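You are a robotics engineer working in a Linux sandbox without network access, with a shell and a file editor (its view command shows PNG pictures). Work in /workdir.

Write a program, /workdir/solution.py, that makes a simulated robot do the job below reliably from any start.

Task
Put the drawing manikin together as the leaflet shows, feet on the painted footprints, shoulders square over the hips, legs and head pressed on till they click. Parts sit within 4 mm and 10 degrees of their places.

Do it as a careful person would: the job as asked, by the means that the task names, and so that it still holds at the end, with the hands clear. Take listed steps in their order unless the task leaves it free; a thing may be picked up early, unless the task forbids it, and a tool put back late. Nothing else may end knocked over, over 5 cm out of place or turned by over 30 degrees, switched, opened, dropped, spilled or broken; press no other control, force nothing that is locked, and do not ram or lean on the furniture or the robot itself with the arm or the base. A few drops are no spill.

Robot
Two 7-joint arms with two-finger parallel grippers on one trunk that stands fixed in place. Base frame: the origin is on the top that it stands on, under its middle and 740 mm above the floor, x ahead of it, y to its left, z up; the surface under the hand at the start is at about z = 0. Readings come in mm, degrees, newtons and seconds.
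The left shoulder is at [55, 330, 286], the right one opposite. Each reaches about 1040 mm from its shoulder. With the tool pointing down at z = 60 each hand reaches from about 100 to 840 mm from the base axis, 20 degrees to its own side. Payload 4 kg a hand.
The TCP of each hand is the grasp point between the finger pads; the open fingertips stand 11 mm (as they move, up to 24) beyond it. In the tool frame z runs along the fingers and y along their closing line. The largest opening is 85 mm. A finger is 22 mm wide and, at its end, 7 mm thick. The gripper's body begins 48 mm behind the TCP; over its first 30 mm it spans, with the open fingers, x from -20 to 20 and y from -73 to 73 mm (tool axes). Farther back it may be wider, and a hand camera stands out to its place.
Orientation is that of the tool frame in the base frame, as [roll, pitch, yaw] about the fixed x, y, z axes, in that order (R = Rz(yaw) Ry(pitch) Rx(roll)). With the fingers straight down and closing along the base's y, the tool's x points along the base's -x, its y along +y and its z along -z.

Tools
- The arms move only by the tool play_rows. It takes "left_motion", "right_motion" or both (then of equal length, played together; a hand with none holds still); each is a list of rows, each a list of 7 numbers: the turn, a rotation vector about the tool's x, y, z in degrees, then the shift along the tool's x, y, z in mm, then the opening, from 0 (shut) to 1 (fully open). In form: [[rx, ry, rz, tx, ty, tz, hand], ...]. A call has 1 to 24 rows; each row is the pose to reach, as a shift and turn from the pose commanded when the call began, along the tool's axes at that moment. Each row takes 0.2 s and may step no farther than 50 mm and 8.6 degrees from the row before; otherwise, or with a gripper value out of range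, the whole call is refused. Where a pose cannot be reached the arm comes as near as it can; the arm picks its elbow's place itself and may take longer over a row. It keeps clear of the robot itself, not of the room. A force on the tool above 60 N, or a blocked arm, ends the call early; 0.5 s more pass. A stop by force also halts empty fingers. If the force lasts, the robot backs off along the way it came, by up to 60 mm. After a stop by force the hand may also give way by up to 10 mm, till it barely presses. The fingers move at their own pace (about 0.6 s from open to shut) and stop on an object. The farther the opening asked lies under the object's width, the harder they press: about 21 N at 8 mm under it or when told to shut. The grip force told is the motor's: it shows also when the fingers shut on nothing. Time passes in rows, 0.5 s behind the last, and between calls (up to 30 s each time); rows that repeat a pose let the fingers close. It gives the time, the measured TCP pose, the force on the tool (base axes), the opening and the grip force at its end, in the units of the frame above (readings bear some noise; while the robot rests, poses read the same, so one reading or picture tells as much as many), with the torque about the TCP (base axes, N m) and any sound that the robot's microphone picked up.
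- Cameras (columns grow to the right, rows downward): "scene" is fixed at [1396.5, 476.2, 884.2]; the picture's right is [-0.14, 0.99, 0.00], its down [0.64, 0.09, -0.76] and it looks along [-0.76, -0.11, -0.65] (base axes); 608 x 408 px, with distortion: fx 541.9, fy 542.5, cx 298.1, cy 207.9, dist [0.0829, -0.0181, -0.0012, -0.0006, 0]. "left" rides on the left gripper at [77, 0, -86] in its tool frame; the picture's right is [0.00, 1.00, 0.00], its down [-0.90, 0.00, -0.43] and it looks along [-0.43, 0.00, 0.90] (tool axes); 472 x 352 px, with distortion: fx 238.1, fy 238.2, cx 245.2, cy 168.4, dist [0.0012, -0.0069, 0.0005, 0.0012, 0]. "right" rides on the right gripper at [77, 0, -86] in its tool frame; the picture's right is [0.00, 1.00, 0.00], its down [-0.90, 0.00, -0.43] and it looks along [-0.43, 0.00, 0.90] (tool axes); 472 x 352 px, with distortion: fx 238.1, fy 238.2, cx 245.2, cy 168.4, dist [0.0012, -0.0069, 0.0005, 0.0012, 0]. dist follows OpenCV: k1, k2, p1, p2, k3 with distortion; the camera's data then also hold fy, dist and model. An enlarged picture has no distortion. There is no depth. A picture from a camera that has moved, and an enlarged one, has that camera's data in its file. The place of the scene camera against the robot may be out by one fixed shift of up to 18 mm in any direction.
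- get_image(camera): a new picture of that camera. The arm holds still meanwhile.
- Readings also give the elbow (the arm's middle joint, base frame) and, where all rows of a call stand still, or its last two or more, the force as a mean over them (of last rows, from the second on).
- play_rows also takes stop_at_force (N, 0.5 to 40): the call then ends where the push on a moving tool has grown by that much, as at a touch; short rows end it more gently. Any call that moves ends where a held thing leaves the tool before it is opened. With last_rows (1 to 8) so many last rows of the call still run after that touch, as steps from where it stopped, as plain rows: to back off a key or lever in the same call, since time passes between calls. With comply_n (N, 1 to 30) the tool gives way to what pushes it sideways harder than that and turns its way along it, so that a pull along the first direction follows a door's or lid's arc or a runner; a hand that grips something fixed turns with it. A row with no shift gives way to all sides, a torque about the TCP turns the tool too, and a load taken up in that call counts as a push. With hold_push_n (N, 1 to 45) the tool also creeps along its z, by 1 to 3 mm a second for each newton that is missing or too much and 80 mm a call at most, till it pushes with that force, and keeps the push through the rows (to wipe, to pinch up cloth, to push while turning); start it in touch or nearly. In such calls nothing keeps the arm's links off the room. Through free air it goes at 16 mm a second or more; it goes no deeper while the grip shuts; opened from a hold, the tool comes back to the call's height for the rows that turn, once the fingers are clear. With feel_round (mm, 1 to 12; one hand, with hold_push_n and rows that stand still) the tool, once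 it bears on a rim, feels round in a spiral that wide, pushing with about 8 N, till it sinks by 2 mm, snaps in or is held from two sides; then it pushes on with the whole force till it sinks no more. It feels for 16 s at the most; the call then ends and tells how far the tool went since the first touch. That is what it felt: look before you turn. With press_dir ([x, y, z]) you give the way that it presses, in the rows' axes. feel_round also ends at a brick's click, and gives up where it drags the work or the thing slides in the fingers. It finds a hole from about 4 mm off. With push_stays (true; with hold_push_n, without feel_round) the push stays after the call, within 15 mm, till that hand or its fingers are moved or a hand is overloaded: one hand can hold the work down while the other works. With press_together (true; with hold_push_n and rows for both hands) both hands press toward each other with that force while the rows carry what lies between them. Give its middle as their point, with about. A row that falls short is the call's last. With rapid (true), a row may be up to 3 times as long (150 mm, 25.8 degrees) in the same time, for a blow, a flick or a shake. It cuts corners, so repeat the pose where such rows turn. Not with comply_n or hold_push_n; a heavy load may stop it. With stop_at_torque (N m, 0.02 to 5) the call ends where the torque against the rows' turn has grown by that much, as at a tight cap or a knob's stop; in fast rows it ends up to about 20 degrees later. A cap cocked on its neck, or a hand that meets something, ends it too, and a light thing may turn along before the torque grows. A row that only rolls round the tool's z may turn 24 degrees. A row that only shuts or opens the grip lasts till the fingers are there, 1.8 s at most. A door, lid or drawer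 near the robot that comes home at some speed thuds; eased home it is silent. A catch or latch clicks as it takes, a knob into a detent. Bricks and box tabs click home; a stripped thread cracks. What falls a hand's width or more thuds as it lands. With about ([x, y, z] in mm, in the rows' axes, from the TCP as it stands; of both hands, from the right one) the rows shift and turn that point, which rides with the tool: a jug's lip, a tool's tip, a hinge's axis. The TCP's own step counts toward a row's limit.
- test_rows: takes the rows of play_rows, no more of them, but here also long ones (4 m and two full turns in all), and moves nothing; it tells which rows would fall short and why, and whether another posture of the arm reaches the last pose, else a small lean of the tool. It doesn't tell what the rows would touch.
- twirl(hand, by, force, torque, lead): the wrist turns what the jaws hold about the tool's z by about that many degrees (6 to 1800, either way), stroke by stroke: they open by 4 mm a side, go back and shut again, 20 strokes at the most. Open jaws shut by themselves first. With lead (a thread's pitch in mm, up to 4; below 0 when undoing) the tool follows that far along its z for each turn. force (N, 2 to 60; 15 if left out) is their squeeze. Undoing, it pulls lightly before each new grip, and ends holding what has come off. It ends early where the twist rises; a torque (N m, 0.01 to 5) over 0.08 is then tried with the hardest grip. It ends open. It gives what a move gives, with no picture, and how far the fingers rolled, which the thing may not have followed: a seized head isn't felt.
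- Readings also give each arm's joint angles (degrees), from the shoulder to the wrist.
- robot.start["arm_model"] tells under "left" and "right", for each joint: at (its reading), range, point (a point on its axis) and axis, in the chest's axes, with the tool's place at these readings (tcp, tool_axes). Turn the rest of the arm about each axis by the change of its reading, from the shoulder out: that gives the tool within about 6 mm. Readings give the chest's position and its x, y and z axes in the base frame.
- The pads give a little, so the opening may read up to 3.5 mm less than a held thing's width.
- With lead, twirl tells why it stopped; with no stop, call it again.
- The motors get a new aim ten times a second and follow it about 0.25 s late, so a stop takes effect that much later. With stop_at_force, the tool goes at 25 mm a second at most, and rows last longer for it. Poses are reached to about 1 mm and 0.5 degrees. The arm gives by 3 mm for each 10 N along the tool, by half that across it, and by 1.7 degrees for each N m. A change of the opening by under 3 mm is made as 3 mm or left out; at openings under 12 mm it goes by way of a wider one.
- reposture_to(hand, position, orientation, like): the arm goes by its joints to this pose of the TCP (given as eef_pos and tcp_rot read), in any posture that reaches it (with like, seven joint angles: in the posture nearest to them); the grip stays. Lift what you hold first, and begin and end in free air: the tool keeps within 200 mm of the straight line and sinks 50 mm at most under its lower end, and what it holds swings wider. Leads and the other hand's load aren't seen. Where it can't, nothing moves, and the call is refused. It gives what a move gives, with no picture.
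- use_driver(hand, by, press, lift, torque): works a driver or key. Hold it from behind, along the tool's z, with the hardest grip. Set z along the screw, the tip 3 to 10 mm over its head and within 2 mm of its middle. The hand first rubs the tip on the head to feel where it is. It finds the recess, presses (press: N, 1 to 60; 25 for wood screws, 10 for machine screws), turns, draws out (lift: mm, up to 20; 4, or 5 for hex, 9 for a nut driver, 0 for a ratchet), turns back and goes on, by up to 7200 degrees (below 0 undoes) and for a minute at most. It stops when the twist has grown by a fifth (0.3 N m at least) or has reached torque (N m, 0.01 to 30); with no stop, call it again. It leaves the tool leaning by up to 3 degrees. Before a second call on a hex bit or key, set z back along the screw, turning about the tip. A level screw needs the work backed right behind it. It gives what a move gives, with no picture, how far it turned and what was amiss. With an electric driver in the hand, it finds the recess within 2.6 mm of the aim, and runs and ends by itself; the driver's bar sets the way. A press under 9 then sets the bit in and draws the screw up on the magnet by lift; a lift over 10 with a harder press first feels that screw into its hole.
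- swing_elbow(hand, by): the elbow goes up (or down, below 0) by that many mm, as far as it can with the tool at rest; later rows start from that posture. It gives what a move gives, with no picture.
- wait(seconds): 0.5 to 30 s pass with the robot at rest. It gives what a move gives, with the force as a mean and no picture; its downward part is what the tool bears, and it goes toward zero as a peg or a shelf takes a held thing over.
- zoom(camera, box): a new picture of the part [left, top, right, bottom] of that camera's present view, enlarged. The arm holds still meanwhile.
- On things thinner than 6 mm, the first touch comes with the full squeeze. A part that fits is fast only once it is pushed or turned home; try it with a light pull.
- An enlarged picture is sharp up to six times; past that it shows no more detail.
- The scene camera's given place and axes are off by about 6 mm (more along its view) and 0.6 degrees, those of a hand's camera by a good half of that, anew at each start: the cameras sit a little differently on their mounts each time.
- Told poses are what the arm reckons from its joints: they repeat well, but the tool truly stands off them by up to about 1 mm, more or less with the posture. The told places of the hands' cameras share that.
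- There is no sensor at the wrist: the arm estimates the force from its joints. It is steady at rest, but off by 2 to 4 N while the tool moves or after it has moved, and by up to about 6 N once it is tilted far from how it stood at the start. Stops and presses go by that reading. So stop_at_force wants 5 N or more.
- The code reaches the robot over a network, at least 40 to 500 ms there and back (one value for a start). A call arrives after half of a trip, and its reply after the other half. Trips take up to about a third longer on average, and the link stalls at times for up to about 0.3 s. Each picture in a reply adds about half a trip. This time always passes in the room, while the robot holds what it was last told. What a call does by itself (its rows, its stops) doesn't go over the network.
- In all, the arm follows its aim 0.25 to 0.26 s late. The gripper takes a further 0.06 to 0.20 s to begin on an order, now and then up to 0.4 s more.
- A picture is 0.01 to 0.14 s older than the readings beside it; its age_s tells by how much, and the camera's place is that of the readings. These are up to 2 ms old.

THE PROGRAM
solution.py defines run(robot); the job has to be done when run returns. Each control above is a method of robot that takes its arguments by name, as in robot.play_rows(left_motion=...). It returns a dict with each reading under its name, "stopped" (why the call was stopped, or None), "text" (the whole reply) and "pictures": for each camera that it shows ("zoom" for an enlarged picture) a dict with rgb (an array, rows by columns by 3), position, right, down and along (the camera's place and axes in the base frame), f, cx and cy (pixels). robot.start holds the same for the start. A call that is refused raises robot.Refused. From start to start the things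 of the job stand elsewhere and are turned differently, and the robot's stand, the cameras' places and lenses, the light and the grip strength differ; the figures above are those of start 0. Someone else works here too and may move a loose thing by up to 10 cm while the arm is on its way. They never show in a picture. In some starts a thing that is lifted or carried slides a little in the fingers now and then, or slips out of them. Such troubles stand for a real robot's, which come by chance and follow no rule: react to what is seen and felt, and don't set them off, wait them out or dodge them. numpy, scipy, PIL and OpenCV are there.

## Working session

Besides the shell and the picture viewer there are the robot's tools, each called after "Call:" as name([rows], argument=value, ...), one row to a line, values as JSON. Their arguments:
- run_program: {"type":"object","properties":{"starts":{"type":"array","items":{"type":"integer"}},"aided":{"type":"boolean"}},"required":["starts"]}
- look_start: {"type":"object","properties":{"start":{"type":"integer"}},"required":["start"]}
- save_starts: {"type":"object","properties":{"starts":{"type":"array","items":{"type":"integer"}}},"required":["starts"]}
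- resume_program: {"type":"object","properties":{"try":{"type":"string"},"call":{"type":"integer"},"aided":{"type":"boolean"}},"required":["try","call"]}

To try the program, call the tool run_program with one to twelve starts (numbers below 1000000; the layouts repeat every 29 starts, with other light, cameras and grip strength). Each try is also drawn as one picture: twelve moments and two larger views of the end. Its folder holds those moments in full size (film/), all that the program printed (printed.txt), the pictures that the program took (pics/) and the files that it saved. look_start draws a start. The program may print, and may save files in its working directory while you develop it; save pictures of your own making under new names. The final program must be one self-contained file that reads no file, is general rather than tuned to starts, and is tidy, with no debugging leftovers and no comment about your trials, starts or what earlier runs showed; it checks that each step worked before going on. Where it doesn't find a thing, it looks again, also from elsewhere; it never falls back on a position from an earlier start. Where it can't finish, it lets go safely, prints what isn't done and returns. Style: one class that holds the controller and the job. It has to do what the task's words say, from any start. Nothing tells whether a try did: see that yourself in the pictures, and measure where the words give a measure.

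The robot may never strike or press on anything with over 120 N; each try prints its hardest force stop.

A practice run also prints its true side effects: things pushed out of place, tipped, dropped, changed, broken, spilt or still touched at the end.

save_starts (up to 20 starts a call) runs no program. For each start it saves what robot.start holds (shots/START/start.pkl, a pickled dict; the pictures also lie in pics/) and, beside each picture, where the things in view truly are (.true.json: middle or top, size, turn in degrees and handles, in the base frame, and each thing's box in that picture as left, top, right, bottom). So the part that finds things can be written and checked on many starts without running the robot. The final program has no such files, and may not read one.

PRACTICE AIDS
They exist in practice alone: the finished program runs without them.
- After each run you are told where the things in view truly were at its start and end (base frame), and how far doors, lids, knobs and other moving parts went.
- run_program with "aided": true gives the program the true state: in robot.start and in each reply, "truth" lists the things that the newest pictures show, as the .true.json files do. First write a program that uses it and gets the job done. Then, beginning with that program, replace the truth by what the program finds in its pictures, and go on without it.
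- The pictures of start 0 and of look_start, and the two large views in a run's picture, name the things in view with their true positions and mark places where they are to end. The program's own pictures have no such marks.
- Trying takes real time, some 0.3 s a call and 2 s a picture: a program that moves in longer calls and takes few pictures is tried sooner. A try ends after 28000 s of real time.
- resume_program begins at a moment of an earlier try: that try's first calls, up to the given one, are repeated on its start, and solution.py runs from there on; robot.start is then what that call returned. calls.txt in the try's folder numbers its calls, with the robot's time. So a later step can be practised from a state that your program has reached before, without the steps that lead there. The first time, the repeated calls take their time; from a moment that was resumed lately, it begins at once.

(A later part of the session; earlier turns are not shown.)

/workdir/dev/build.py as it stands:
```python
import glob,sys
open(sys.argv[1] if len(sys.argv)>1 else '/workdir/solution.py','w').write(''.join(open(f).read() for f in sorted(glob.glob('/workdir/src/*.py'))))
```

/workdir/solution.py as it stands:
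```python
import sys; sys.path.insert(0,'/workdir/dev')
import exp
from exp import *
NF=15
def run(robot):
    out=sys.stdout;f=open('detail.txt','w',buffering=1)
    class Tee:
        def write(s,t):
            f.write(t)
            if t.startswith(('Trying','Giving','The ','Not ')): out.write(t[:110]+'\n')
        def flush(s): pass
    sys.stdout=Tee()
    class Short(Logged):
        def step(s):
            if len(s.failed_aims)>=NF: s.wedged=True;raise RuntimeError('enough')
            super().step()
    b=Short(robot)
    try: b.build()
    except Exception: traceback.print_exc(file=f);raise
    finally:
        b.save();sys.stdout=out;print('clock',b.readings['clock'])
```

```bash
cd /workdir && python3 dev/build.py && wc -l solution.py src/*.py && python3 -c "import ast;ast.parse(open('solution.py').read())" && ls runs | tail -5
```

```text
  2425 solution.py
   354 src/10_head.py
   168 src/15_shapes.py
   100 src/17_parts.py
   202 src/20_vision.py
   170 src/25_detect.py
   445 src/30_motion.py
   300 src/40_look.py
   446 src/50_job.py
   240 src/60_main.py
  4850 total
041_start242
041_start248
041_start257
041_start258
900_fake8
```

```bash
cd /workdir && cat src/50_job.py src/60_main.py
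```

```text
    # ------------------------------------------------------------ where a part may go

    def support(self, kind):
        """The parts of the figure that show where the seats of a kind are."""
        return [t for t in self.figure if t.kind in PARTS[kind].rests_on]

    def seat_pose(self, kind, seat):
        carrier = self.support(kind)[0]
        return carrier.place @ inverse(carrier.seat) @ seat

    def free_seats(self, kind):
        return [seat for seat in PARTS[kind].seats if not any(t.seat is seat for t in self.figure)]

    def seat_goals(self, kind):
        """The poses in which the next part of a kind may be left on the figure."""
        goals = []
        for seat in self.free_seats(kind):
            place = self.seat_pose(kind, seat)
            aside = 12 * unit((place @ inverse(seat))[:2, :2] @ seat[:2, 3])
            goals += [SimpleNamespace(place=place @ shift(z=drop) @ same, seat=seat, entry=PARTS[kind].entry - drop,
                                      aside=aside, drawback=8 * drop)
                      for drop in PARTS[kind].drops for same in symmetries(kind)]
        return goals

    def resting_spots(self, thing):
        """Some spots of the board, well within reach of the hand that is to take a part next, with their room and merit."""
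        hand, best_distance = (self.far, 600) if thing.kind == "arm" else (self.near, 460)
        grid = apply(self.board, [(x, y, 10) for x in range(-300, 301, 20) for y in range(-100, 101, 20)])
        blocks = [b for t in self.loose + self.figure if t is not thing for b in body_blocks(SHAPES[t.kind], t.place)]
        room = gaps(grid[:, None] + 10 * UP, np.zeros(1), blocks + self.robot_blocks(self.hand), 110).min(1)
        off = np.abs(np.linalg.norm((grid - self.arms[hand].shoulder)[:, :2], axis=1) - best_distance)
        merit = room - 0.15 * off - 4 * np.maximum(off - 100, 0)
        for _ in range(4):
            i = merit.argmax()
            yield grid[i], room[i], merit[i]
            merit[np.linalg.norm(grid - grid[i], axis=1) < 110] = -1e4

    def resting_goals(self, thing):
        """Poses in which a part may be set down on the board, to be taken anew.

        It should stand; if it has to lie, then with its top to the front, and not each time in the same way."""
        body, goals = SHAPES[thing.kind], []
        for spot, room, merit in self.resting_spots(thing):
            for rest in [pose(axes=thing.rest[:3, :3])] + [np.eye(4)] * (thing.kind != "arm"):
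                points, centre = apply(rest, body.points), apply(rest, body.centre)
                if np.linalg.norm((points - centre)[:, :2], axis=1).max() + 8 < room:
                    for yaw in range(0, 360, 30):
                        place = pose(spot) @ turn("z", yaw) @ shift(*-centre[:2], -points[:, 2].min()) @ rest
                        lying = 170 + 35 * place[:3, 2] @ self.board[:3, 1] + self.random.uniform(0, 40)
                        goals.append(SimpleNamespace(place=place, seat=None, entry=2, aside=(0, 0),
                                                     drawback=(110 - merit) / 2 + lying * (not is_upright(thing.kind, place))))
        return goals

    def offering_goals(self):
        """Poses between the two hands in which an arm may be held upright for the near one to take it."""
        side = np.sign(self.arms[self.near].shoulder[1])
        return [SimpleNamespace(place=shift(x, side * y, 260) @ turn("z", yaw), entry=0, aside=(0, 0), drawback=0)
                for x, y in ((420, 100), (520, 100), (440, 0)) for yaw in range(0, 360, 30)]

    def is_offering(self, thing):
        """Whether a part is one that the working hand has to pass on to the other."""
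        return thing.kind == "arm" and self.hand == self.far

    # ------------------------------------------------------------ choosing a grip

    @staticmethod
    def pick_stops(thing, grip):
        """The tool's poses before, at and after taking a part."""
        tool = thing.place @ grip.tool
        return [tool @ shift(z=-grip.run_up), tool, shift(z=35) @ tool]

    @staticmethod
    def put_stops(goal, hold):
        """The tool's poses before, just above, at and after setting a part down."""
        tool = goal.place @ inverse(hold)
        above = shift(z=goal.entry + 4) @ tool
        return [shift(*goal.aside, 22) @ above, above, tool, tool @ shift(z=-55)]

    def usable_grips(self, thing, grips, blocks):
        """Those grips of a part for which the hand has room; where that is scarce, with less play and a shorter run-up."""
        own, usable = body_blocks(SHAPES[thing.kind], thing.place), []
        if self.is_offering(thing):
            grips = [grip for grip in grips if grip.site[2, 3] < -50 and grip.tool[2, 0] < -0.9]
        picks = np.array([thing.place @ grip.tool for grip in grips]).reshape(-1, 4, 4)
        left, widths = within_reach(self.arms[self.hand], picks), np.array([grip.width for grip in grips])
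        for play, margin, run_up, drawback in ((PICK_PLAY, 1.2, 70, 0), (PICK_PLAY / 2, 0.4, 70, 90), (PICK_PLAY / 2, 0.4, 35, 180)):
            for width in set(widths[left]):
                some = np.flatnonzero(left & (widths == width))
                some = some[(hand_gap(picks[some], jaws(width, play), blocks) > margin)
                            & (hand_gap(picks[some], hand_spheres(width + play), own) > 1)]
                some = some[hand_gap(picks[some] @ shift(z=-run_up), jaws(width, play), blocks) > margin]
                usable += [changed(grips[i], play=play, run_up=run_up, drawback=grips[i].drawback + drawback) for i in some]
                left[some] = False
        return usable

    def misgivings(self, tools):
        """A cost for tool poses that are like those of failed attempts."""
        return sum(60 * ((np.linalg.norm(tools[..., :3, 3] - aim[:3, 3], axis=-1) < 25) & (turning(tools, aim) < 25))
                   for aim in self.failed_aims)

    def pairings(self, thing, grips, goals, blocks):
        """Grips and goals at which the hand has room, with their costs, cheapest first."""
        grips = self.usable_grips(thing, grips, blocks)
        if not grips or not goals:
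            return
        tools, widths = np.array([grip.tool for grip in grips]), np.array([grip.width for grip in grips])
        picks, puts = thing.place @ tools, np.array([goal.place for goal in goals])[None] @ tools[:, None]
        costs = np.array([grip.drawback for grip in grips]) + tilt(picks) + turning(self.tool(self.hand), picks) / 10
        costs = costs[:, None] + 1.3 * tilt(puts) + turning(picks[:, None], puts) / 10 + [goal.drawback for goal in goals]
        costs += self.misgivings(picks[:, None]) + self.misgivings(puts)
        order = np.argsort(costs, None)
        order = order[((tilt(puts) < 93) & within_reach(self.arms[self.hand], puts)).ravel()[order]]
        for first in range(0, min(len(order), 60000), 1500):
            i, j = np.unravel_index(order[first:first + 1500], costs.shape)
            free = np.zeros(len(i), bool)
            for width in set(widths[i]):
                some = widths[i] == width
                free[some] = hand_gap(puts[i[some], j[some]], jaws(width, PUT_PLAY), blocks) > 0.8
            yield from ((costs[a, b], grips[a], goals[b]) for a, b in zip(i[free], j[free]))

    def entries(self, stops, blocks, spheres):
        """The postures at the first of some poses from which rows lead through the rest.

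        Those are left out whose upper arm stands as in a posture to which no way was found."""
        hand = self.hand
        joints = postures(self.arms[hand], stops[0]) if hand_gap(np.array(stops), spheres, blocks).min() > 0.3 else []
        if len(joints) and self.cut_off:
            joints = joints[cdist(joints[:, :3:2], self.cut_off, "chebyshev").min(1) > 20]
        return joints[self.path_test(hand, stops, blocks, spheres)(joints)] if len(joints) else []

    def choose_grip(self, thing, grips, goals):
        """The one of some grips that serves best to take a part to one of some goals, or None."""
        blocks, now, known = self.obstacles(self.hand, but=thing), self.joints(self.hand)[None] * JOINT_COSTS, {}

        def weighted_entries(stops, spheres):
            key = np.round(stops[1], 1).tobytes()
            if key not in known:
                known[key] = np.reshape(self.entries(stops, blocks, spheres), (-1, 7)) * JOINT_COSTS
            return known[key]

        best, tried = None, 0
        for cost, grip, goal in self.pairings(thing, grips, goals, blocks):
            if len(known) > 900 or (best is not None and (cost >= best.cost or tried > 60)):
                break
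            first = weighted_entries(self.pick_stops(thing, grip), jaws(grip.width, grip.play))
            then = len(first) and weighted_entries(self.put_stops(goal, inverse(grip.tool)), jaws(grip.width, PUT_PLAY))
            if len(first) and len(then):
                cost += (cdist(first, now, "chebyshev") + cdist(first, then, "chebyshev")).min()
                cost += 40 / min(len(first), len(then))
                tried += 1
                if best is None or cost < best.cost:
                    best = changed(grip, cost=cost)
        return best

    def choose_goal(self, goals):
        """The goal to which the held part can best be taken, or None."""
        hand, best, least = self.hand, None, np.inf
        blocks, spheres = self.obstacles(hand), jaws(self.width(hand), PUT_PLAY)
        for goal in goals:
            stops = self.put_stops(goal, self.held.hold)
            cost = 1.3 * tilt(stops[0]) + goal.drawback + self.misgivings(stops[2])
            joints = self.entries(stops, blocks, spheres) if cost < least and tilt(stops[0]) < 105 else []
            if len(joints):
                cost += np.abs((joints - self.joints(hand)) * JOINT_COSTS).max(1).min() + 40 / len(joints)
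                if cost < least:
                    best, least = goal, cost
        if best is None:
            self.cut_off = []
        return best

    def choose_part(self, things):
        """One of some like parts with a grip for it: for its seat if there is one, else for setting it down anew.

        A part that lies goes first, while the figure leaves more room for a slanted hand. The far hand seats none."""
        for thing in things:
            thing.rest = thing.place
        things = sorted(things, key=lambda thing: is_upright(thing.kind, thing.place))
        for to_seat, ways in ((True, grips_of), (False, grips_of), (False, pinches_of))[self.hand == self.far:]:
            for thing in things:
                if self.is_offering(thing):
                    goals = self.offering_goals()
                else:
                    goals = self.seat_goals(thing.kind) if to_seat else self.resting_goals(thing)
                grip = self.choose_grip(thing, ways(thing), goals)
                if grip is not None:
                    return thing, grip
        self.cut_off = []
        raise RuntimeError(f"the hand has no room to take the {things[0].kind}")

    # ------------------------------------------------------------ taking a part

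    def set_roll(self, views, thing):
        """Turns a limb about its length to where the views show its foot or hook, if that is elsewhere."""
        views, axis = self.amid(views, [thing]), shift(x=PARTS[thing.kind].sites[0][0])
        rolls = np.arange(-180, 180, 4)
        places = [thing.place @ axis @ turn("z", roll) @ inverse(axis) for roll in rolls]
        best = np.argmax([evidence(views, SHAPES[thing.kind], place) for place in places] + 15 * (np.abs(rolls) < 15))
        if abs(rolls[best]) > 15:
            thing.place = places[best]

    def confirm(self, views, thing):
        """Sets a resting thing's place right from views of it."""
        pivot = pose(apply(thing.place, SHAPES[thing.kind].centre))
        upright = abs(thing.place[2, 2]) > 0.99 and thing.kind != "arm"
        doubt = (2.3, 2.3, 0.8, 0.2, 0.2, 5) if upright else (3, 3, 1.2, 3, 3, 4)
        moved, share = self.measure(views, [thing], pivot, doubt, 5)
        if share < (0.3 if is_hanging(thing) else 0.42):
            self.forget(thing)
            self.last_seen = [thing.place[:3, 3]]
            raise RuntimeError(f"the {thing.kind} is not where it was")
        thing.place = moved @ thing.place
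        if thing.kind in LIMBS and not is_hanging(thing):
            self.set_roll(views, thing)

    def way_in(self, thing, grip):
        """The stops for taking a part, and the test that a posture at the first one has to pass."""
        stops = self.pick_stops(thing, grip)
        self.aim = stops[1]
        return stops, self.path_test(self.hand, stops, self.obstacles(self.hand, but=thing), jaws(grip.width, grip.play))

    def line_up(self, thing, grip, views):
        """Brings the open fingers before a part, and adds a look from there to some views.

        Tells whether the part is turned as it seemed."""
        stops, passable = self.way_in(thing, grip)
        if not self.visit(self.hand, stops[:1], lambda _: passable, grip.width + grip.play):
            raise RuntimeError(f"the hand can't get at the {thing.kind}")
        views.append(self.look_at(self.hand, [thing], 10))
        self.confirm(views, thing)
        return turning(thing.place @ grip.tool, stops[1]) < 15

    def close_on(self, thing, grip):
        """Brings the fingers round a part and shuts them.

        Tells to which side, along their closing line, the part has drawn the tool."""
        hand, opening, stops = self.hand, grip.width + grip.play, self.pick_stops(thing, grip)
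        path = between(self.tool(hand), stops[0] @ shift(z=0.2 * grip.run_up), step=5)
        self.play(hand, path + between(path[-1], stops[1], step=5), stop_at_force=9)
        arrived = self.tool(hand)
        if apart(arrived, stops[1])[0] > 3:
            self.line(hand, stops[0], step=20)
            raise RuntimeError(f"the hand met something on its way to the {thing.kind}")
        self.set_grip(hand, 0)
        if not -5 < self.width(hand) - grip.width < 2.5:
            self.set_grip(hand, opening)
            self.line(hand, stops[0], step=20)
            raise RuntimeError(f"the fingers missed the {thing.kind}")
        return np.copysign(1, (inverse(arrived) @ self.tool(hand))[1, 3])

    def lift_off(self, thing, grip, side):
        """Lifts a gripped part gently. Tells where the tool was before.

        A hook binds in its slot if it is gripped off centre; then the fingers take it anew, a little to one side."""
        hand, first = self.hand, self.tool(self.hand)
        for aside in (0, 2, -2, 3.5, -3.5):
            if aside:
                self.play(hand, [first @ shift(y=side * aside)] * 3, stop_at_force=9)
                self.set_grip(hand, 0)
            gripped = self.tool(hand)
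            self.play(hand, [shift(z=z) @ gripped for z in (*range(1, 12), *range(12, 37, 3))], stop_at_force=7)
            if self.tool(hand)[2, 3] > gripped[2, 3] + 11 or self.width(hand) < 5:
< truncated lines 263-377 >
...elf.tool(hand)] * 2, feel_round=4)
        if self.tool(hand)[2, 3] > height:
            self.press(11, [self.tool(hand) @ pose(base) @ turn("y", angle) @ pose(-base)
                            for angle in 6 * np.sin(np.radians(np.arange(0, 361, 20)))])

    def insert(self, goal):
        """Lowers the held part onto its seat, feeling for the way in if it has to, and presses it on if it clicks."""
        hand, thing, clicks = self.hand, self.held, self.clicks
        stops, snug = self.put_stops(goal, thing.hold), PARTS[thing.kind].clicks
        self.play(hand, between(self.tool(hand), stops[1], step=5) + [stops[1]], stop_at_force=8)
        self.line(hand, shift(z=-1) @ stops[2], step=2, stop_at_force=7)
        self.work_down(thing.place[:3, 3], stops[2][2, 3] + (goal.entry - 2.5 if snug else 3))
        if self.tool(hand)[2, 3] > stops[2][2, 3] + goal.entry - (2.5 if snug else 4.5):
            self.line(hand, stops[0], step=10)
            raise RuntimeError(f"the {thing.kind} doesn't go onto its seat")
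        for force in (22, 26, 32):
            if snug and self.clicks == clicks and self.tool(hand)[2, 3] > stops[2][2, 3] - 4:
                self.press(force, [self.tool(hand)] * 5)
        thing.clicked, thing.pressed = self.clicks > clicks, False

    def let_go(self):
        """Opens the fingers a little and draws them back."""
        hand, self.held = self.hand, None
        self.set_grip(hand, self.width(hand) + PUT_PLAY + 1)
        self.line(hand, self.tool(hand) @ shift(z=-55), step=15)

    def seat(self, goal):
        """Puts the held part on the figure."""
        thing = self.held
        self.bring_over(goal)
        self.insert(goal)
        thing.seat, thing.place = goal.seat, self.seat_pose(thing.kind, goal.seat)
        self.figure.append(thing)
        self.unchecked = thing
        self.let_go()

    def carry_to(self, goals):
        """Carries the held part to just over one of some goals. Tells which, and the tool's pose for leaving it there."""
        goal = self.choose_goal(goals)
        if goal is not None:
            stops, passable = self.way_down(goal)
            if self.visit(self.hand, stops[:1], lambda _: passable):
                return goal, stops[2]
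        raise RuntimeError(f"there is no place to take the {self.held.kind} to")

    def set_down(self):
        """Sets the held part down on a free spot of the board."""
        thing = self.held
        goal, tool = self.carry_to(self.resting_goals(thing))
        self.line(self.hand, shift(z=-3) @ tool, step=3, stop_at_force=6)
        thing.place = goal.place
        self.loose.append(thing)
        self.let_go()

    def hand_over(self):
        """Has the far hand hold an arm upright by the forearm, and the near one take it by the shoulder.

        An arm that lies on its side can't be gripped so that the fingers fit beside the chest."""
        thing, rest = self.held, self.held.rest
        self.carry_to(self.offering_goals())
        self.measure_hold(self.look_at(self.far, [thing], 10))
        self.held, self.hand, self.cut_off = None, self.near, []
        self.loose.append(thing)
        try:
            self.take([thing])
        finally:
            if self.is_gripping(self.far):
                self.work_with(self.far)
                self.forget(thing)
                self.held, thing.rest = thing, rest

    # ------------------------------------------------------------ checking the figure

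    def inspect(self, thing):
        """Measures how a part sits on the figure. Tells how far it is above its seat, or None if it isn't seen."""
        points = np.vstack([self.seat_points(thing.kind, thing.seat), joined([thing]).points])
        view = self.look(self.hand, points, 10)
        try:
            self.measure_seat([view], thing.kind, thing.seat)
        except RuntimeError:
            return None
        seat = self.seat_pose(thing.kind, thing.seat)
        off, most = None, 0.45
        for rise in np.linspace(0, PARTS[thing.kind].entry, 2 + (PARTS[thing.kind].entry > 15)):
            thing.place = seat @ shift(z=rise)
            moved, share = self.measure([view], [thing], thing.place, (0.4, 0.4, 4, 2, 2, 5), grow=0.3)
            if share > most + 0.05:
                off, most = inverse(seat) @ moved @ thing.place, share
            if most > 0.6:
                break
        thing.place = seat
        if off is None:
            return None
        if PARTS[thing.kind].spins <= 2:
            thing.place = seat @ turn("z", heading(off))
        return off[2, 3]

    def inspect_anew(self, thing):
        """As inspect, but from one other side after another till the part is seen."""
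        for x, y in CIRCLE[::11] * 50:
            if self.face(self.hand, apply(self.seat_pose(thing.kind, thing.seat), (x, y, 0)), 240):
                rise = self.inspect(thing)
                if rise is not None:
                    return rise
        return None

    def twist(self, thing):
        """By how much a part of the figure is turned against the one that carries it."""
        return wrap(heading(inverse(self.seat_pose(thing.kind, thing.seat)) @ thing.place), 180)

    def press_home(self, thing):
        """Presses on the top of a part with the shut fingers."""
        hand = self.hand
        top = apply(thing.place, (0, 0, SHAPES[thing.kind].points[:, 2].max())) + fingertip(0) * UP
        blocks, spheres = self.obstacles(hand, but=thing), hand_spheres(0)
        goals = [pose(top + 22 * UP) @ turn("z", yaw) @ turn("x", 180) @ shift(y=3) for yaw in range(0, 360, 30)]
        if not self.visit_nearest(hand, goals, lambda goal: self.path_test(hand, [goal, goal @ shift(z=25)], blocks, spheres), 0):
            raise RuntimeError(f"the hand can't get at the top of the {thing.kind}")
        above, clicks = self.tool(hand), self.clicks
        self.line(hand, above @ shift(z=25), step=3, stop_at_force=7)
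        self.press(32, [self.tool(hand)] * 8)
        self.line(hand, above @ shift(z=-15), step=15)
        thing.clicked, thing.pressed = self.clicks > clicks, True

    def adjust(self, thing, rise):
        """Grips a part of the figure, and turns and pushes it to where it belongs."""
        hand, seat = self.hand, self.seat_pose(thing.kind, thing.seat)
        thing.place = shift(z=max(rise, 0)) @ thing.place
        grip = self.choose_grip(thing, grips_of(thing), [SimpleNamespace(place=seat, entry=rise, aside=(0, 0), drawback=0)])
        if grip is None or not self.line_up(thing, grip, []):
            raise RuntimeError(f"the hand finds no grip to set the {thing.kind} right")
        self.close_on(thing, grip)
        moved = pose(thing.place[:3, 3]) @ turn("z", -self.twist(thing)) @ pose(-thing.place[:3, 3])
        self.play(hand, between(self.tool(hand), moved @ self.tool(hand), step_angle=3))
        self.move_figure(thing, moved)
        self.work_down(thing.place[:3, 3], self.tool(hand)[2, 3] - rise + 2)
        thing.place = seat
        self.let_go()

    def check(self, thing):
        """Makes sure that the part put on last sits right, and the chest with it."""
        for _ in range(4):
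            rise = self.inspect(thing)
            if rise is None:
                rise = self.inspect_anew(thing)
            if rise is None:
                self.search([thing.kind])
                if self.has_found([thing.kind]) or (PARTS[thing.kind].clicks and not thing.clicked):
                    self.figure, self.unchecked = self.figure[:-1], None
                    raise RuntimeError(f"the {thing.kind} has not stayed on its seat")
                print(f"The {thing.kind} doesn't show clearly on its seat, but it went on and lies nowhere else.")
                rise = 0.0
            askew = [t for t in self.figure[1:]
                     if (t is thing or t.kind == "chest") and not t.clicked and abs(self.twist(t)) > 5.5]
            if askew:
                self.adjust(askew[0], 0)
            elif PARTS[thing.kind].clicks and not thing.clicked and (rise > 3 or not thing.pressed):
                self.press_home(thing)
            elif rise > 3 and not thing.clicked:
                self.adjust(thing, rise)
            else:
                self.unchecked = None
                return
        raise RuntimeError(f"the {thing.kind} doesn't sit right")

    def has_dropped_on(self, kind):
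        """Whether two views show a part that was lost on its seat; if so, it counts as put on."""
        for seat in self.free_seats(kind):
            thing = SimpleNamespace(kind=kind, seat=seat, place=self.seat_pose(kind, seat), clicked=False, pressed=False)
            self.figure.append(thing)
            if self.inspect(thing) is not None and self.inspect_anew(thing) is not None:
                self.unchecked = thing
                return True
            self.figure.pop()
        return False

    # ------------------------------------------------------------ the job

    def loose_parts(self, kind):
        """The loose parts of a kind; doubtful ones only where there are no others."""
        things = [t for t in self.loose if t.kind == kind]
        return [t for t in things if t.merit > SURE] or things

    def has_found(self, kinds):
        """Whether all loose parts of some kinds have been seen beyond doubt."""
        found = [t.kind for t in self.loose if t.kind in kinds and t.merit > SURE]
        return all(found.count(kind) >= self.sought().count(kind) for kind in kinds)

    def search(self, kinds):
        """Looks from one place after another till all parts of some kinds are found.

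        It begins where a part was lost, goes over the board, and ends with a circle round the first place."""
        end = np.sign(apply(inverse(self.board), self.arms[self.hand].shoulder)[0])
        lost = [spot * (1, 1, 0) for spot in self.last_seen]
        circle = [spot + (x, y, 0) for spot in lost for x, y in CIRCLE[::4] * 230]
        for spot in lost + list(apply(self.board, STATIONS * (end, 1, 1))) + circle:
            if not self.has_found(kinds) and self.face(self.hand, spot, 400):
                self.scan(self.hand)
        if self.has_found(kinds):
            self.last_seen = []

    def survey(self):
        """Finds the board and the parts, and moves the farther arm out of the way."""
        self.find_workplace()
        self.scan(self.far)
        self.work_with(self.near)
        self.set_grip(self.hand, 20)
        for spot in apply(self.board, STATIONS):
            if self.face(self.hand, spot, 400):
                self.calibrate(self.hand)
                if self.locate_board(self.hand):
                    break
        else:
            raise RuntimeError("the nearer hand gets no view of the board")
        self.scan(self.hand)
        self.search(PARTS)

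    def fetch(self, kind):
        """Finds and takes the next part of a kind, unless it turns out to be on its seat.

        The far hand, if it is near enough, picks up an arm that lies, and has a turn where the near one keeps failing."""
        if not self.has_found([kind]):
            self.work_with(self.near)
            seat = self.seat_pose(kind, self.free_seats(kind)[0])
            if self.face(self.hand, seat[:3, 3], 240) and self.has_dropped_on(kind):
                return
            self.search([kind])
        things = self.loose_parts(kind)
        if not things:
            self.surprises += 1
            raise RuntimeError(f"no {kind} is to be found")
        self.reaches += 1
        distance = min(np.linalg.norm(thing.place[:3, 3] - self.arms[self.far].shoulder) for thing in things)
        in_reach = distance < 850 and not any(map(is_hanging, things))
        far_turns = (1, 2) if kind == "arm" else (4, 5)
        self.work_with(self.far if self.reaches % 6 in far_turns and in_reach else self.near)
        self.take(things)
        self.reaches = 0

    def place_held(self):
        """Seats the held part, or sets it down if that can't be done. An arm from the rack is set down only at the last."""
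        thing = self.held
        thing.attempts += 1
        hung = is_hanging(changed(thing, place=thing.rest))
        to_seat = thing.attempts <= (9 if hung else 3) and self.hand == self.near
        goal = self.choose_goal(self.seat_goals(thing.kind)) if to_seat else None
        if goal is not None:
            self.seat(goal)
        elif to_seat and hung:
            raise RuntimeError("there is no way to the arm's seat")
        elif self.is_offering(thing) and thing.attempts <= 3:
            self.hand_over()
        else:
            self.set_down()

    def step(self):
        """Does what comes next."""
        if self.surprises >= 2:
            self.find_board_again()
        if self.unchecked is not None:
            self.check(self.unchecked)
        elif self.held is None:
            self.fetch(self.missing()[0])
        else:
            self.place_held()

    def assemble(self):
        """Takes step after step, and tries again what fails, for as long as the figure keeps growing."""
        most, idle = 0, 0
        while self.missing() or self.unchecked is not None:
            idle += 1
            if len(self.figure) > most:
                most, idle, self.failed_aims = len(self.figure), 0, []
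            if self.wedged:
                raise RuntimeError("the arm is caught on something")
            if idle > 20:
                raise RuntimeError("too many attempts have failed")
            try:
                self.step()
            except RuntimeError as trouble:
                print(f"Trying again: {trouble}.")
                self.failed_aims.append(self.aim)

    def withdraw(self):
        """Lets go of what is still held and takes the hand away from the figure."""
        hand = self.hand
        if self.held is not None:
            try:
                self.set_down()
            except RuntimeError:
                self.line(hand, shift(z=-self.tool(hand)[2, 3]) @ self.tool(hand), step=5, stop_at_force=6)
                self.let_go()
        self.visit_nearest(hand, [self.figure[0].place @ shift(x, y, 330) @ turn("z", yaw) @ turn("x", 180)
                                  for x, y in CIRCLE[::4] * 170 for yaw in range(0, 360, 45)])

    def build(self):
        try:
            self.survey()
            self.assemble()
            askew = [thing.kind for thing in self.figure[1:] if abs(self.twist(thing)) > 10]
            print(f"Not done: the {askew[0]} has locked askew." if askew else "The manikin is put together.")
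        except RuntimeError as trouble:
            undone = [f"the {t.kind} set right" for t in [self.unchecked] if t] + [f"{kind} put on" for kind in self.missing()]
            print(f"Giving up: {trouble}. Not done: {', '.join(undone)}.")
        if self.overviews and not self.wedged:
            self.withdraw()


def run(robot):
    ManikinBuilder(robot).build()
```

Call:
run_program(starts=[272,273,281,284])

```text
start 272: the program ran to its end; ended at 730 s after 320 calls; force stops 0; side effects: none; picture: runs/042_start272/film.png
truly, at the start (base frame, mm): manikin hips middle [663.0, -382.0, 41.0], turned 128.0 degrees; waist ball middle [705.0, -680.0, 10.0], turned -148.0 degrees; manikin chest middle [436.0, -150.0, 47.0], turned -60.0 degrees; manikin arm middle [239.0, -229.0, 81.0], turned -45.0 degrees; manikin arm middle [195.0, -185.0, 81.0], turned 135.0 degrees; manikin neck middle [501.0, -226.0, 16.0], turned -158.0 degrees; manikin leg middle [595.0, -346.0, 80.0], turned -102.0 degrees; manikin leg middle [792.0, -651.0, 20.0], turned -135.0 degrees; manikin head middle [284.0, -271.0, 28.0], turned -71.0 degrees; leaflet middle [275.0, -550.0, 133.0], turned 134.0 degrees; weighted plinth middle [429.0, -348.0, 26.0], turned 135.0 degrees; manikin work board middle [451.0, -327.0, 68.0], turned 135.0 degrees
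truly, at the end (base frame, mm): manikin hips middle [430.0, -349.0, 189.0], turned 135.0 degrees; waist ball middle [430.0, -349.0, 198.0], turned 163.0 degrees; manikin chest middle [430.0, -349.0, 244.0], turned -46.0 degrees; manikin arm middle [451.0, -372.0, 204.0], turned -46.0 degrees; manikin arm middle [409.0, -327.0, 204.0], turned 134.0 degrees; manikin neck middle [430.0, -349.0, 264.0], turned 152.0 degrees; manikin leg middle [426.0, -332.0, 100.0], turned 136.0 degrees; manikin leg middle [446.0, -352.0, 100.0], turned 135.0 degrees; manikin head middle [430.0, -349.0, 288.0], turned -92.0 degrees; leaflet middle [275.0, -550.0, 133.0], turned 134.0 degrees; weighted plinth middle [430.0, -349.0, 26.0], turned 135.0 degrees; manikin work board middle [451.0, -327.0, 68.0], turned 135.0 degrees
Trying again: the arm finds no way there.
Trying again: the arm finds no way there.
The manikin is put together.

start 273: the program ran to its end; ended at 817 s after 359 calls; force stops 0; side effects: none; picture: runs/042_start273/film.png
truly, at the start (base frame, mm): manikin hips middle [730.0, -605.0, 38.0], turned 98.0 degrees; waist ball middle [464.0, -203.0, 20.0], turned -38.0 degrees; manikin chest middle [461.0, -537.0, 47.0], turned -38.0 degrees; manikin arm middle [239.0, -229.0, 81.0], turned -45.0 degrees; manikin arm middle [195.0, -185.0, 81.0], turned 135.0 degrees; manikin neck middle [321.0, -311.0, 16.0], turned 44.0 degrees; manikin leg middle [846.0, -598.0, 20.0], turned -136.0 degrees; manikin leg middle [631.0, -337.0, 80.0], turned 108.0 degrees; manikin head middle [173.0, -236.0, 28.0], turned 131.0 degrees; weighted plinth middle [429.0, -348.0, 26.0], turned 135.0 degrees; manikin work board middle [451.0, -327.0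, 68.0], turned 135.0 degrees; leaflet middle [336.0, -608.0, 133.0], turned 134.0 degrees
truly, at the end (base frame, mm): manikin hips middle [430.0, -348.0, 189.0], turned -45.0 degrees; waist ball middle [430.0, -348.0, 198.0], turned -75.0 degrees; manikin chest middle [430.0, -348.0, 244.0], turned -46.0 degrees; manikin arm middle [452.0, -370.0, 204.0], turned -46.0 degrees; manikin arm middle [409.0, -326.0, 204.0], turned 134.0 degrees; manikin neck middle [430.0, -348.0, 264.0], turned 28.0 degrees; manikin leg middle [427.0, -332.0, 100.0], turned 135.0 degrees; manikin leg middle [446.0, -352.0, 100.0], turned 135.0 degrees; manikin head middle [430.0, -348.0, 288.0], turned -92.0 degrees; weighted plinth middle [430.0, -348.0, 26.0], turned 135.0 degrees; leaflet middle [336.0, -608.0, 133.0], turned 134.0 degrees; manikin work board middle [451.0, -327.0, 68.0], turned 135.0 degrees
Trying again: the seat of the leg is not where it was.
Trying again: the seat of the leg is not where it was.
Trying again: the seat of the leg is not where it was.
Trying again: the arm finds no way there.
Trying again: the arm finds no way there.
The manikin is put together.

start 281: the program ran to its end; ended at 861 s after 341 calls; force stops 0; side effects: none; picture: runs/042_start281/film.png
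truly, at the start (base frame, mm): manikin hips middle [746.0, -378.0, 35.0], turned -72.0 degrees; waist ball middle [584.0, -336.0, 20.0], turned -70.0 degrees; manikin chest middle [288.0, -312.0, 47.0], turned 64.0 degrees; manikin arm middle [239.0, -229.0, 81.0], turned -45.0 degrees; manikin arm middle [195.0, -185.0, 81.0], turned 135.0 degrees; manikin neck middle [163.0, -144.0, 16.0], turned -179.0 degrees; manikin leg middle [762.0, -537.0, 80.0], turned -127.0 degrees; manikin leg middle [711.0, -486.0, 80.0], turned -173.0 degrees; manikin head middle [331.0, -170.0, 28.0], turned 46.0 degrees; leaflet middle [310.0, -580.0, 133.0], turned 139.0 degrees; weighted plinth middle [429.0, -348.0, 26.0], turned 135.0 degrees; manikin work board middle [451.0, -327.0, 68.0], turned 135.0 degrees
truly, at the end (base frame, mm): manikin hips middle [430.0, -349.0, 189.0], turned 135.0 degrees; waist ball middle [430.0, -349.0, 198.0], turned -44.0 degrees; manikin chest middle [430.0, -349.0, 244.0], turned -44.0 degrees; manikin arm middle [452.0, -371.0, 204.0], turned -44.0 degrees; manikin arm middle [408.0, -328.0, 204.0], turned 136.0 degrees; manikin neck middle [430.0, -349.0, 264.0], turned -133.0 degrees; manikin leg middle [427.0, -332.0, 100.0], turned 135.0 degrees; manikin leg middle [447.0, -352.0, 100.0], turned 136.0 degrees; manikin head middle [430.0, -349.0, 288.0], turned -24.0 degrees; weighted plinth middle [430.0, -349.0, 26.0], turned 135.0 degrees; leaflet middle [310.0, -580.0, 133.0], turned 139.0 degrees; manikin work board middle [451.0, -327.0, 68.0], turned 135.0 degrees
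Trying again: the arm finds no way there.
Trying again: the arm finds no way there.
The manikin is put together.

start 284: the program ran to its end; ended at 727 s after 299 calls; force stops 0; side effects: none; picture: runs/042_start284/film.png
truly, at the start (base frame, mm): manikin hips middle [339.0, 208.0, 41.0], turned 48.0 degrees; waist ball middle [378.0, 98.0, 20.0], turned -114.0 degrees; manikin chest middle [262.0, 185.0, 47.0], turned -53.0 degrees; manikin arm middle [549.0, 539.0, 81.0], turned -135.0 degrees; manikin arm middle [592.0, 582.0, 81.0], turned 45.0 degrees; manikin neck middle [627.0, 562.0, 16.0], turned 119.0 degrees; manikin leg middle [201.0, -68.0, 10.0], turned 49.0 degrees; manikin leg middle [172.0, 90.0, 80.0], turned -85.0 degrees; manikin head middle [592.0, 235.0, 18.0], turned -152.0 degrees; weighted plinth middle [429.0, 349.0, 26.0], turned 45.0 degrees; manikin work board middle [450.0, 327.0, 68.0], turned 45.0 degrees; leaflet middle [276.0, 587.0, 133.0], turned 36.0 degrees
truly, at the end (base frame, mm): manikin hips middle [430.0, 349.0, 189.0], turned 45.0 degrees; waist ball middle [430.0, 349.0, 198.0], turned -73.0 degrees; manikin chest middle [430.0, 349.0, 244.0], turned -135.0 degrees; manikin arm middle [408.0, 327.0, 204.0], turned -135.0 degrees; manikin arm middle [451.0, 370.0, 204.0], turned 45.0 degrees; manikin neck middle [430.0, 349.0, 264.0], turned 162.0 degrees; manikin leg middle [446.0, 352.0, 100.0], turned 45.0 degrees; manikin leg middle [426.0, 332.0, 100.0], turned 45.0 degrees; manikin head middle [430.0, 349.0, 288.0], turned 168.0 degrees; leaflet middle [276.0, 587.0, 133.0], turned 36.0 degrees; weighted plinth middle [429.0, 349.0, 26.0], turned 45.0 degrees; manikin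 work board middle [450.0, 327.0, 68.0], turned 45.0 degrees
Trying again: the arm finds no way there.
Trying again: the arm finds no way there.
Trying again: the arm finds no way there.
Trying again: the arm finds no way there.
The manikin is put together.
```

```bash
cd /workdir && for d in runs/041_* runs/037_*; do echo $d; grep -c "no way there" $d/printed.txt; done; ls runs/042_start272; grep -n "no way there" src/*.py
```

```text
runs/041_start233
0
runs/041_start234
0
runs/041_start236
0
runs/041_start240
0
runs/041_start242
0
runs/041_start248
1
runs/041_start257
2
runs/041_start258
1
runs/037_start203
0
runs/037_start206
0
runs/037_start210
0
runs/037_start216
0
runs/037_start221
0
runs/037_start224
0
runs/037_start227
1
runs/037_start231
0
calls.txt
film
film.png
pics
printed.txt
solution.py
src/30_motion.py:445:            raise RuntimeError("the arm finds no way there")
```

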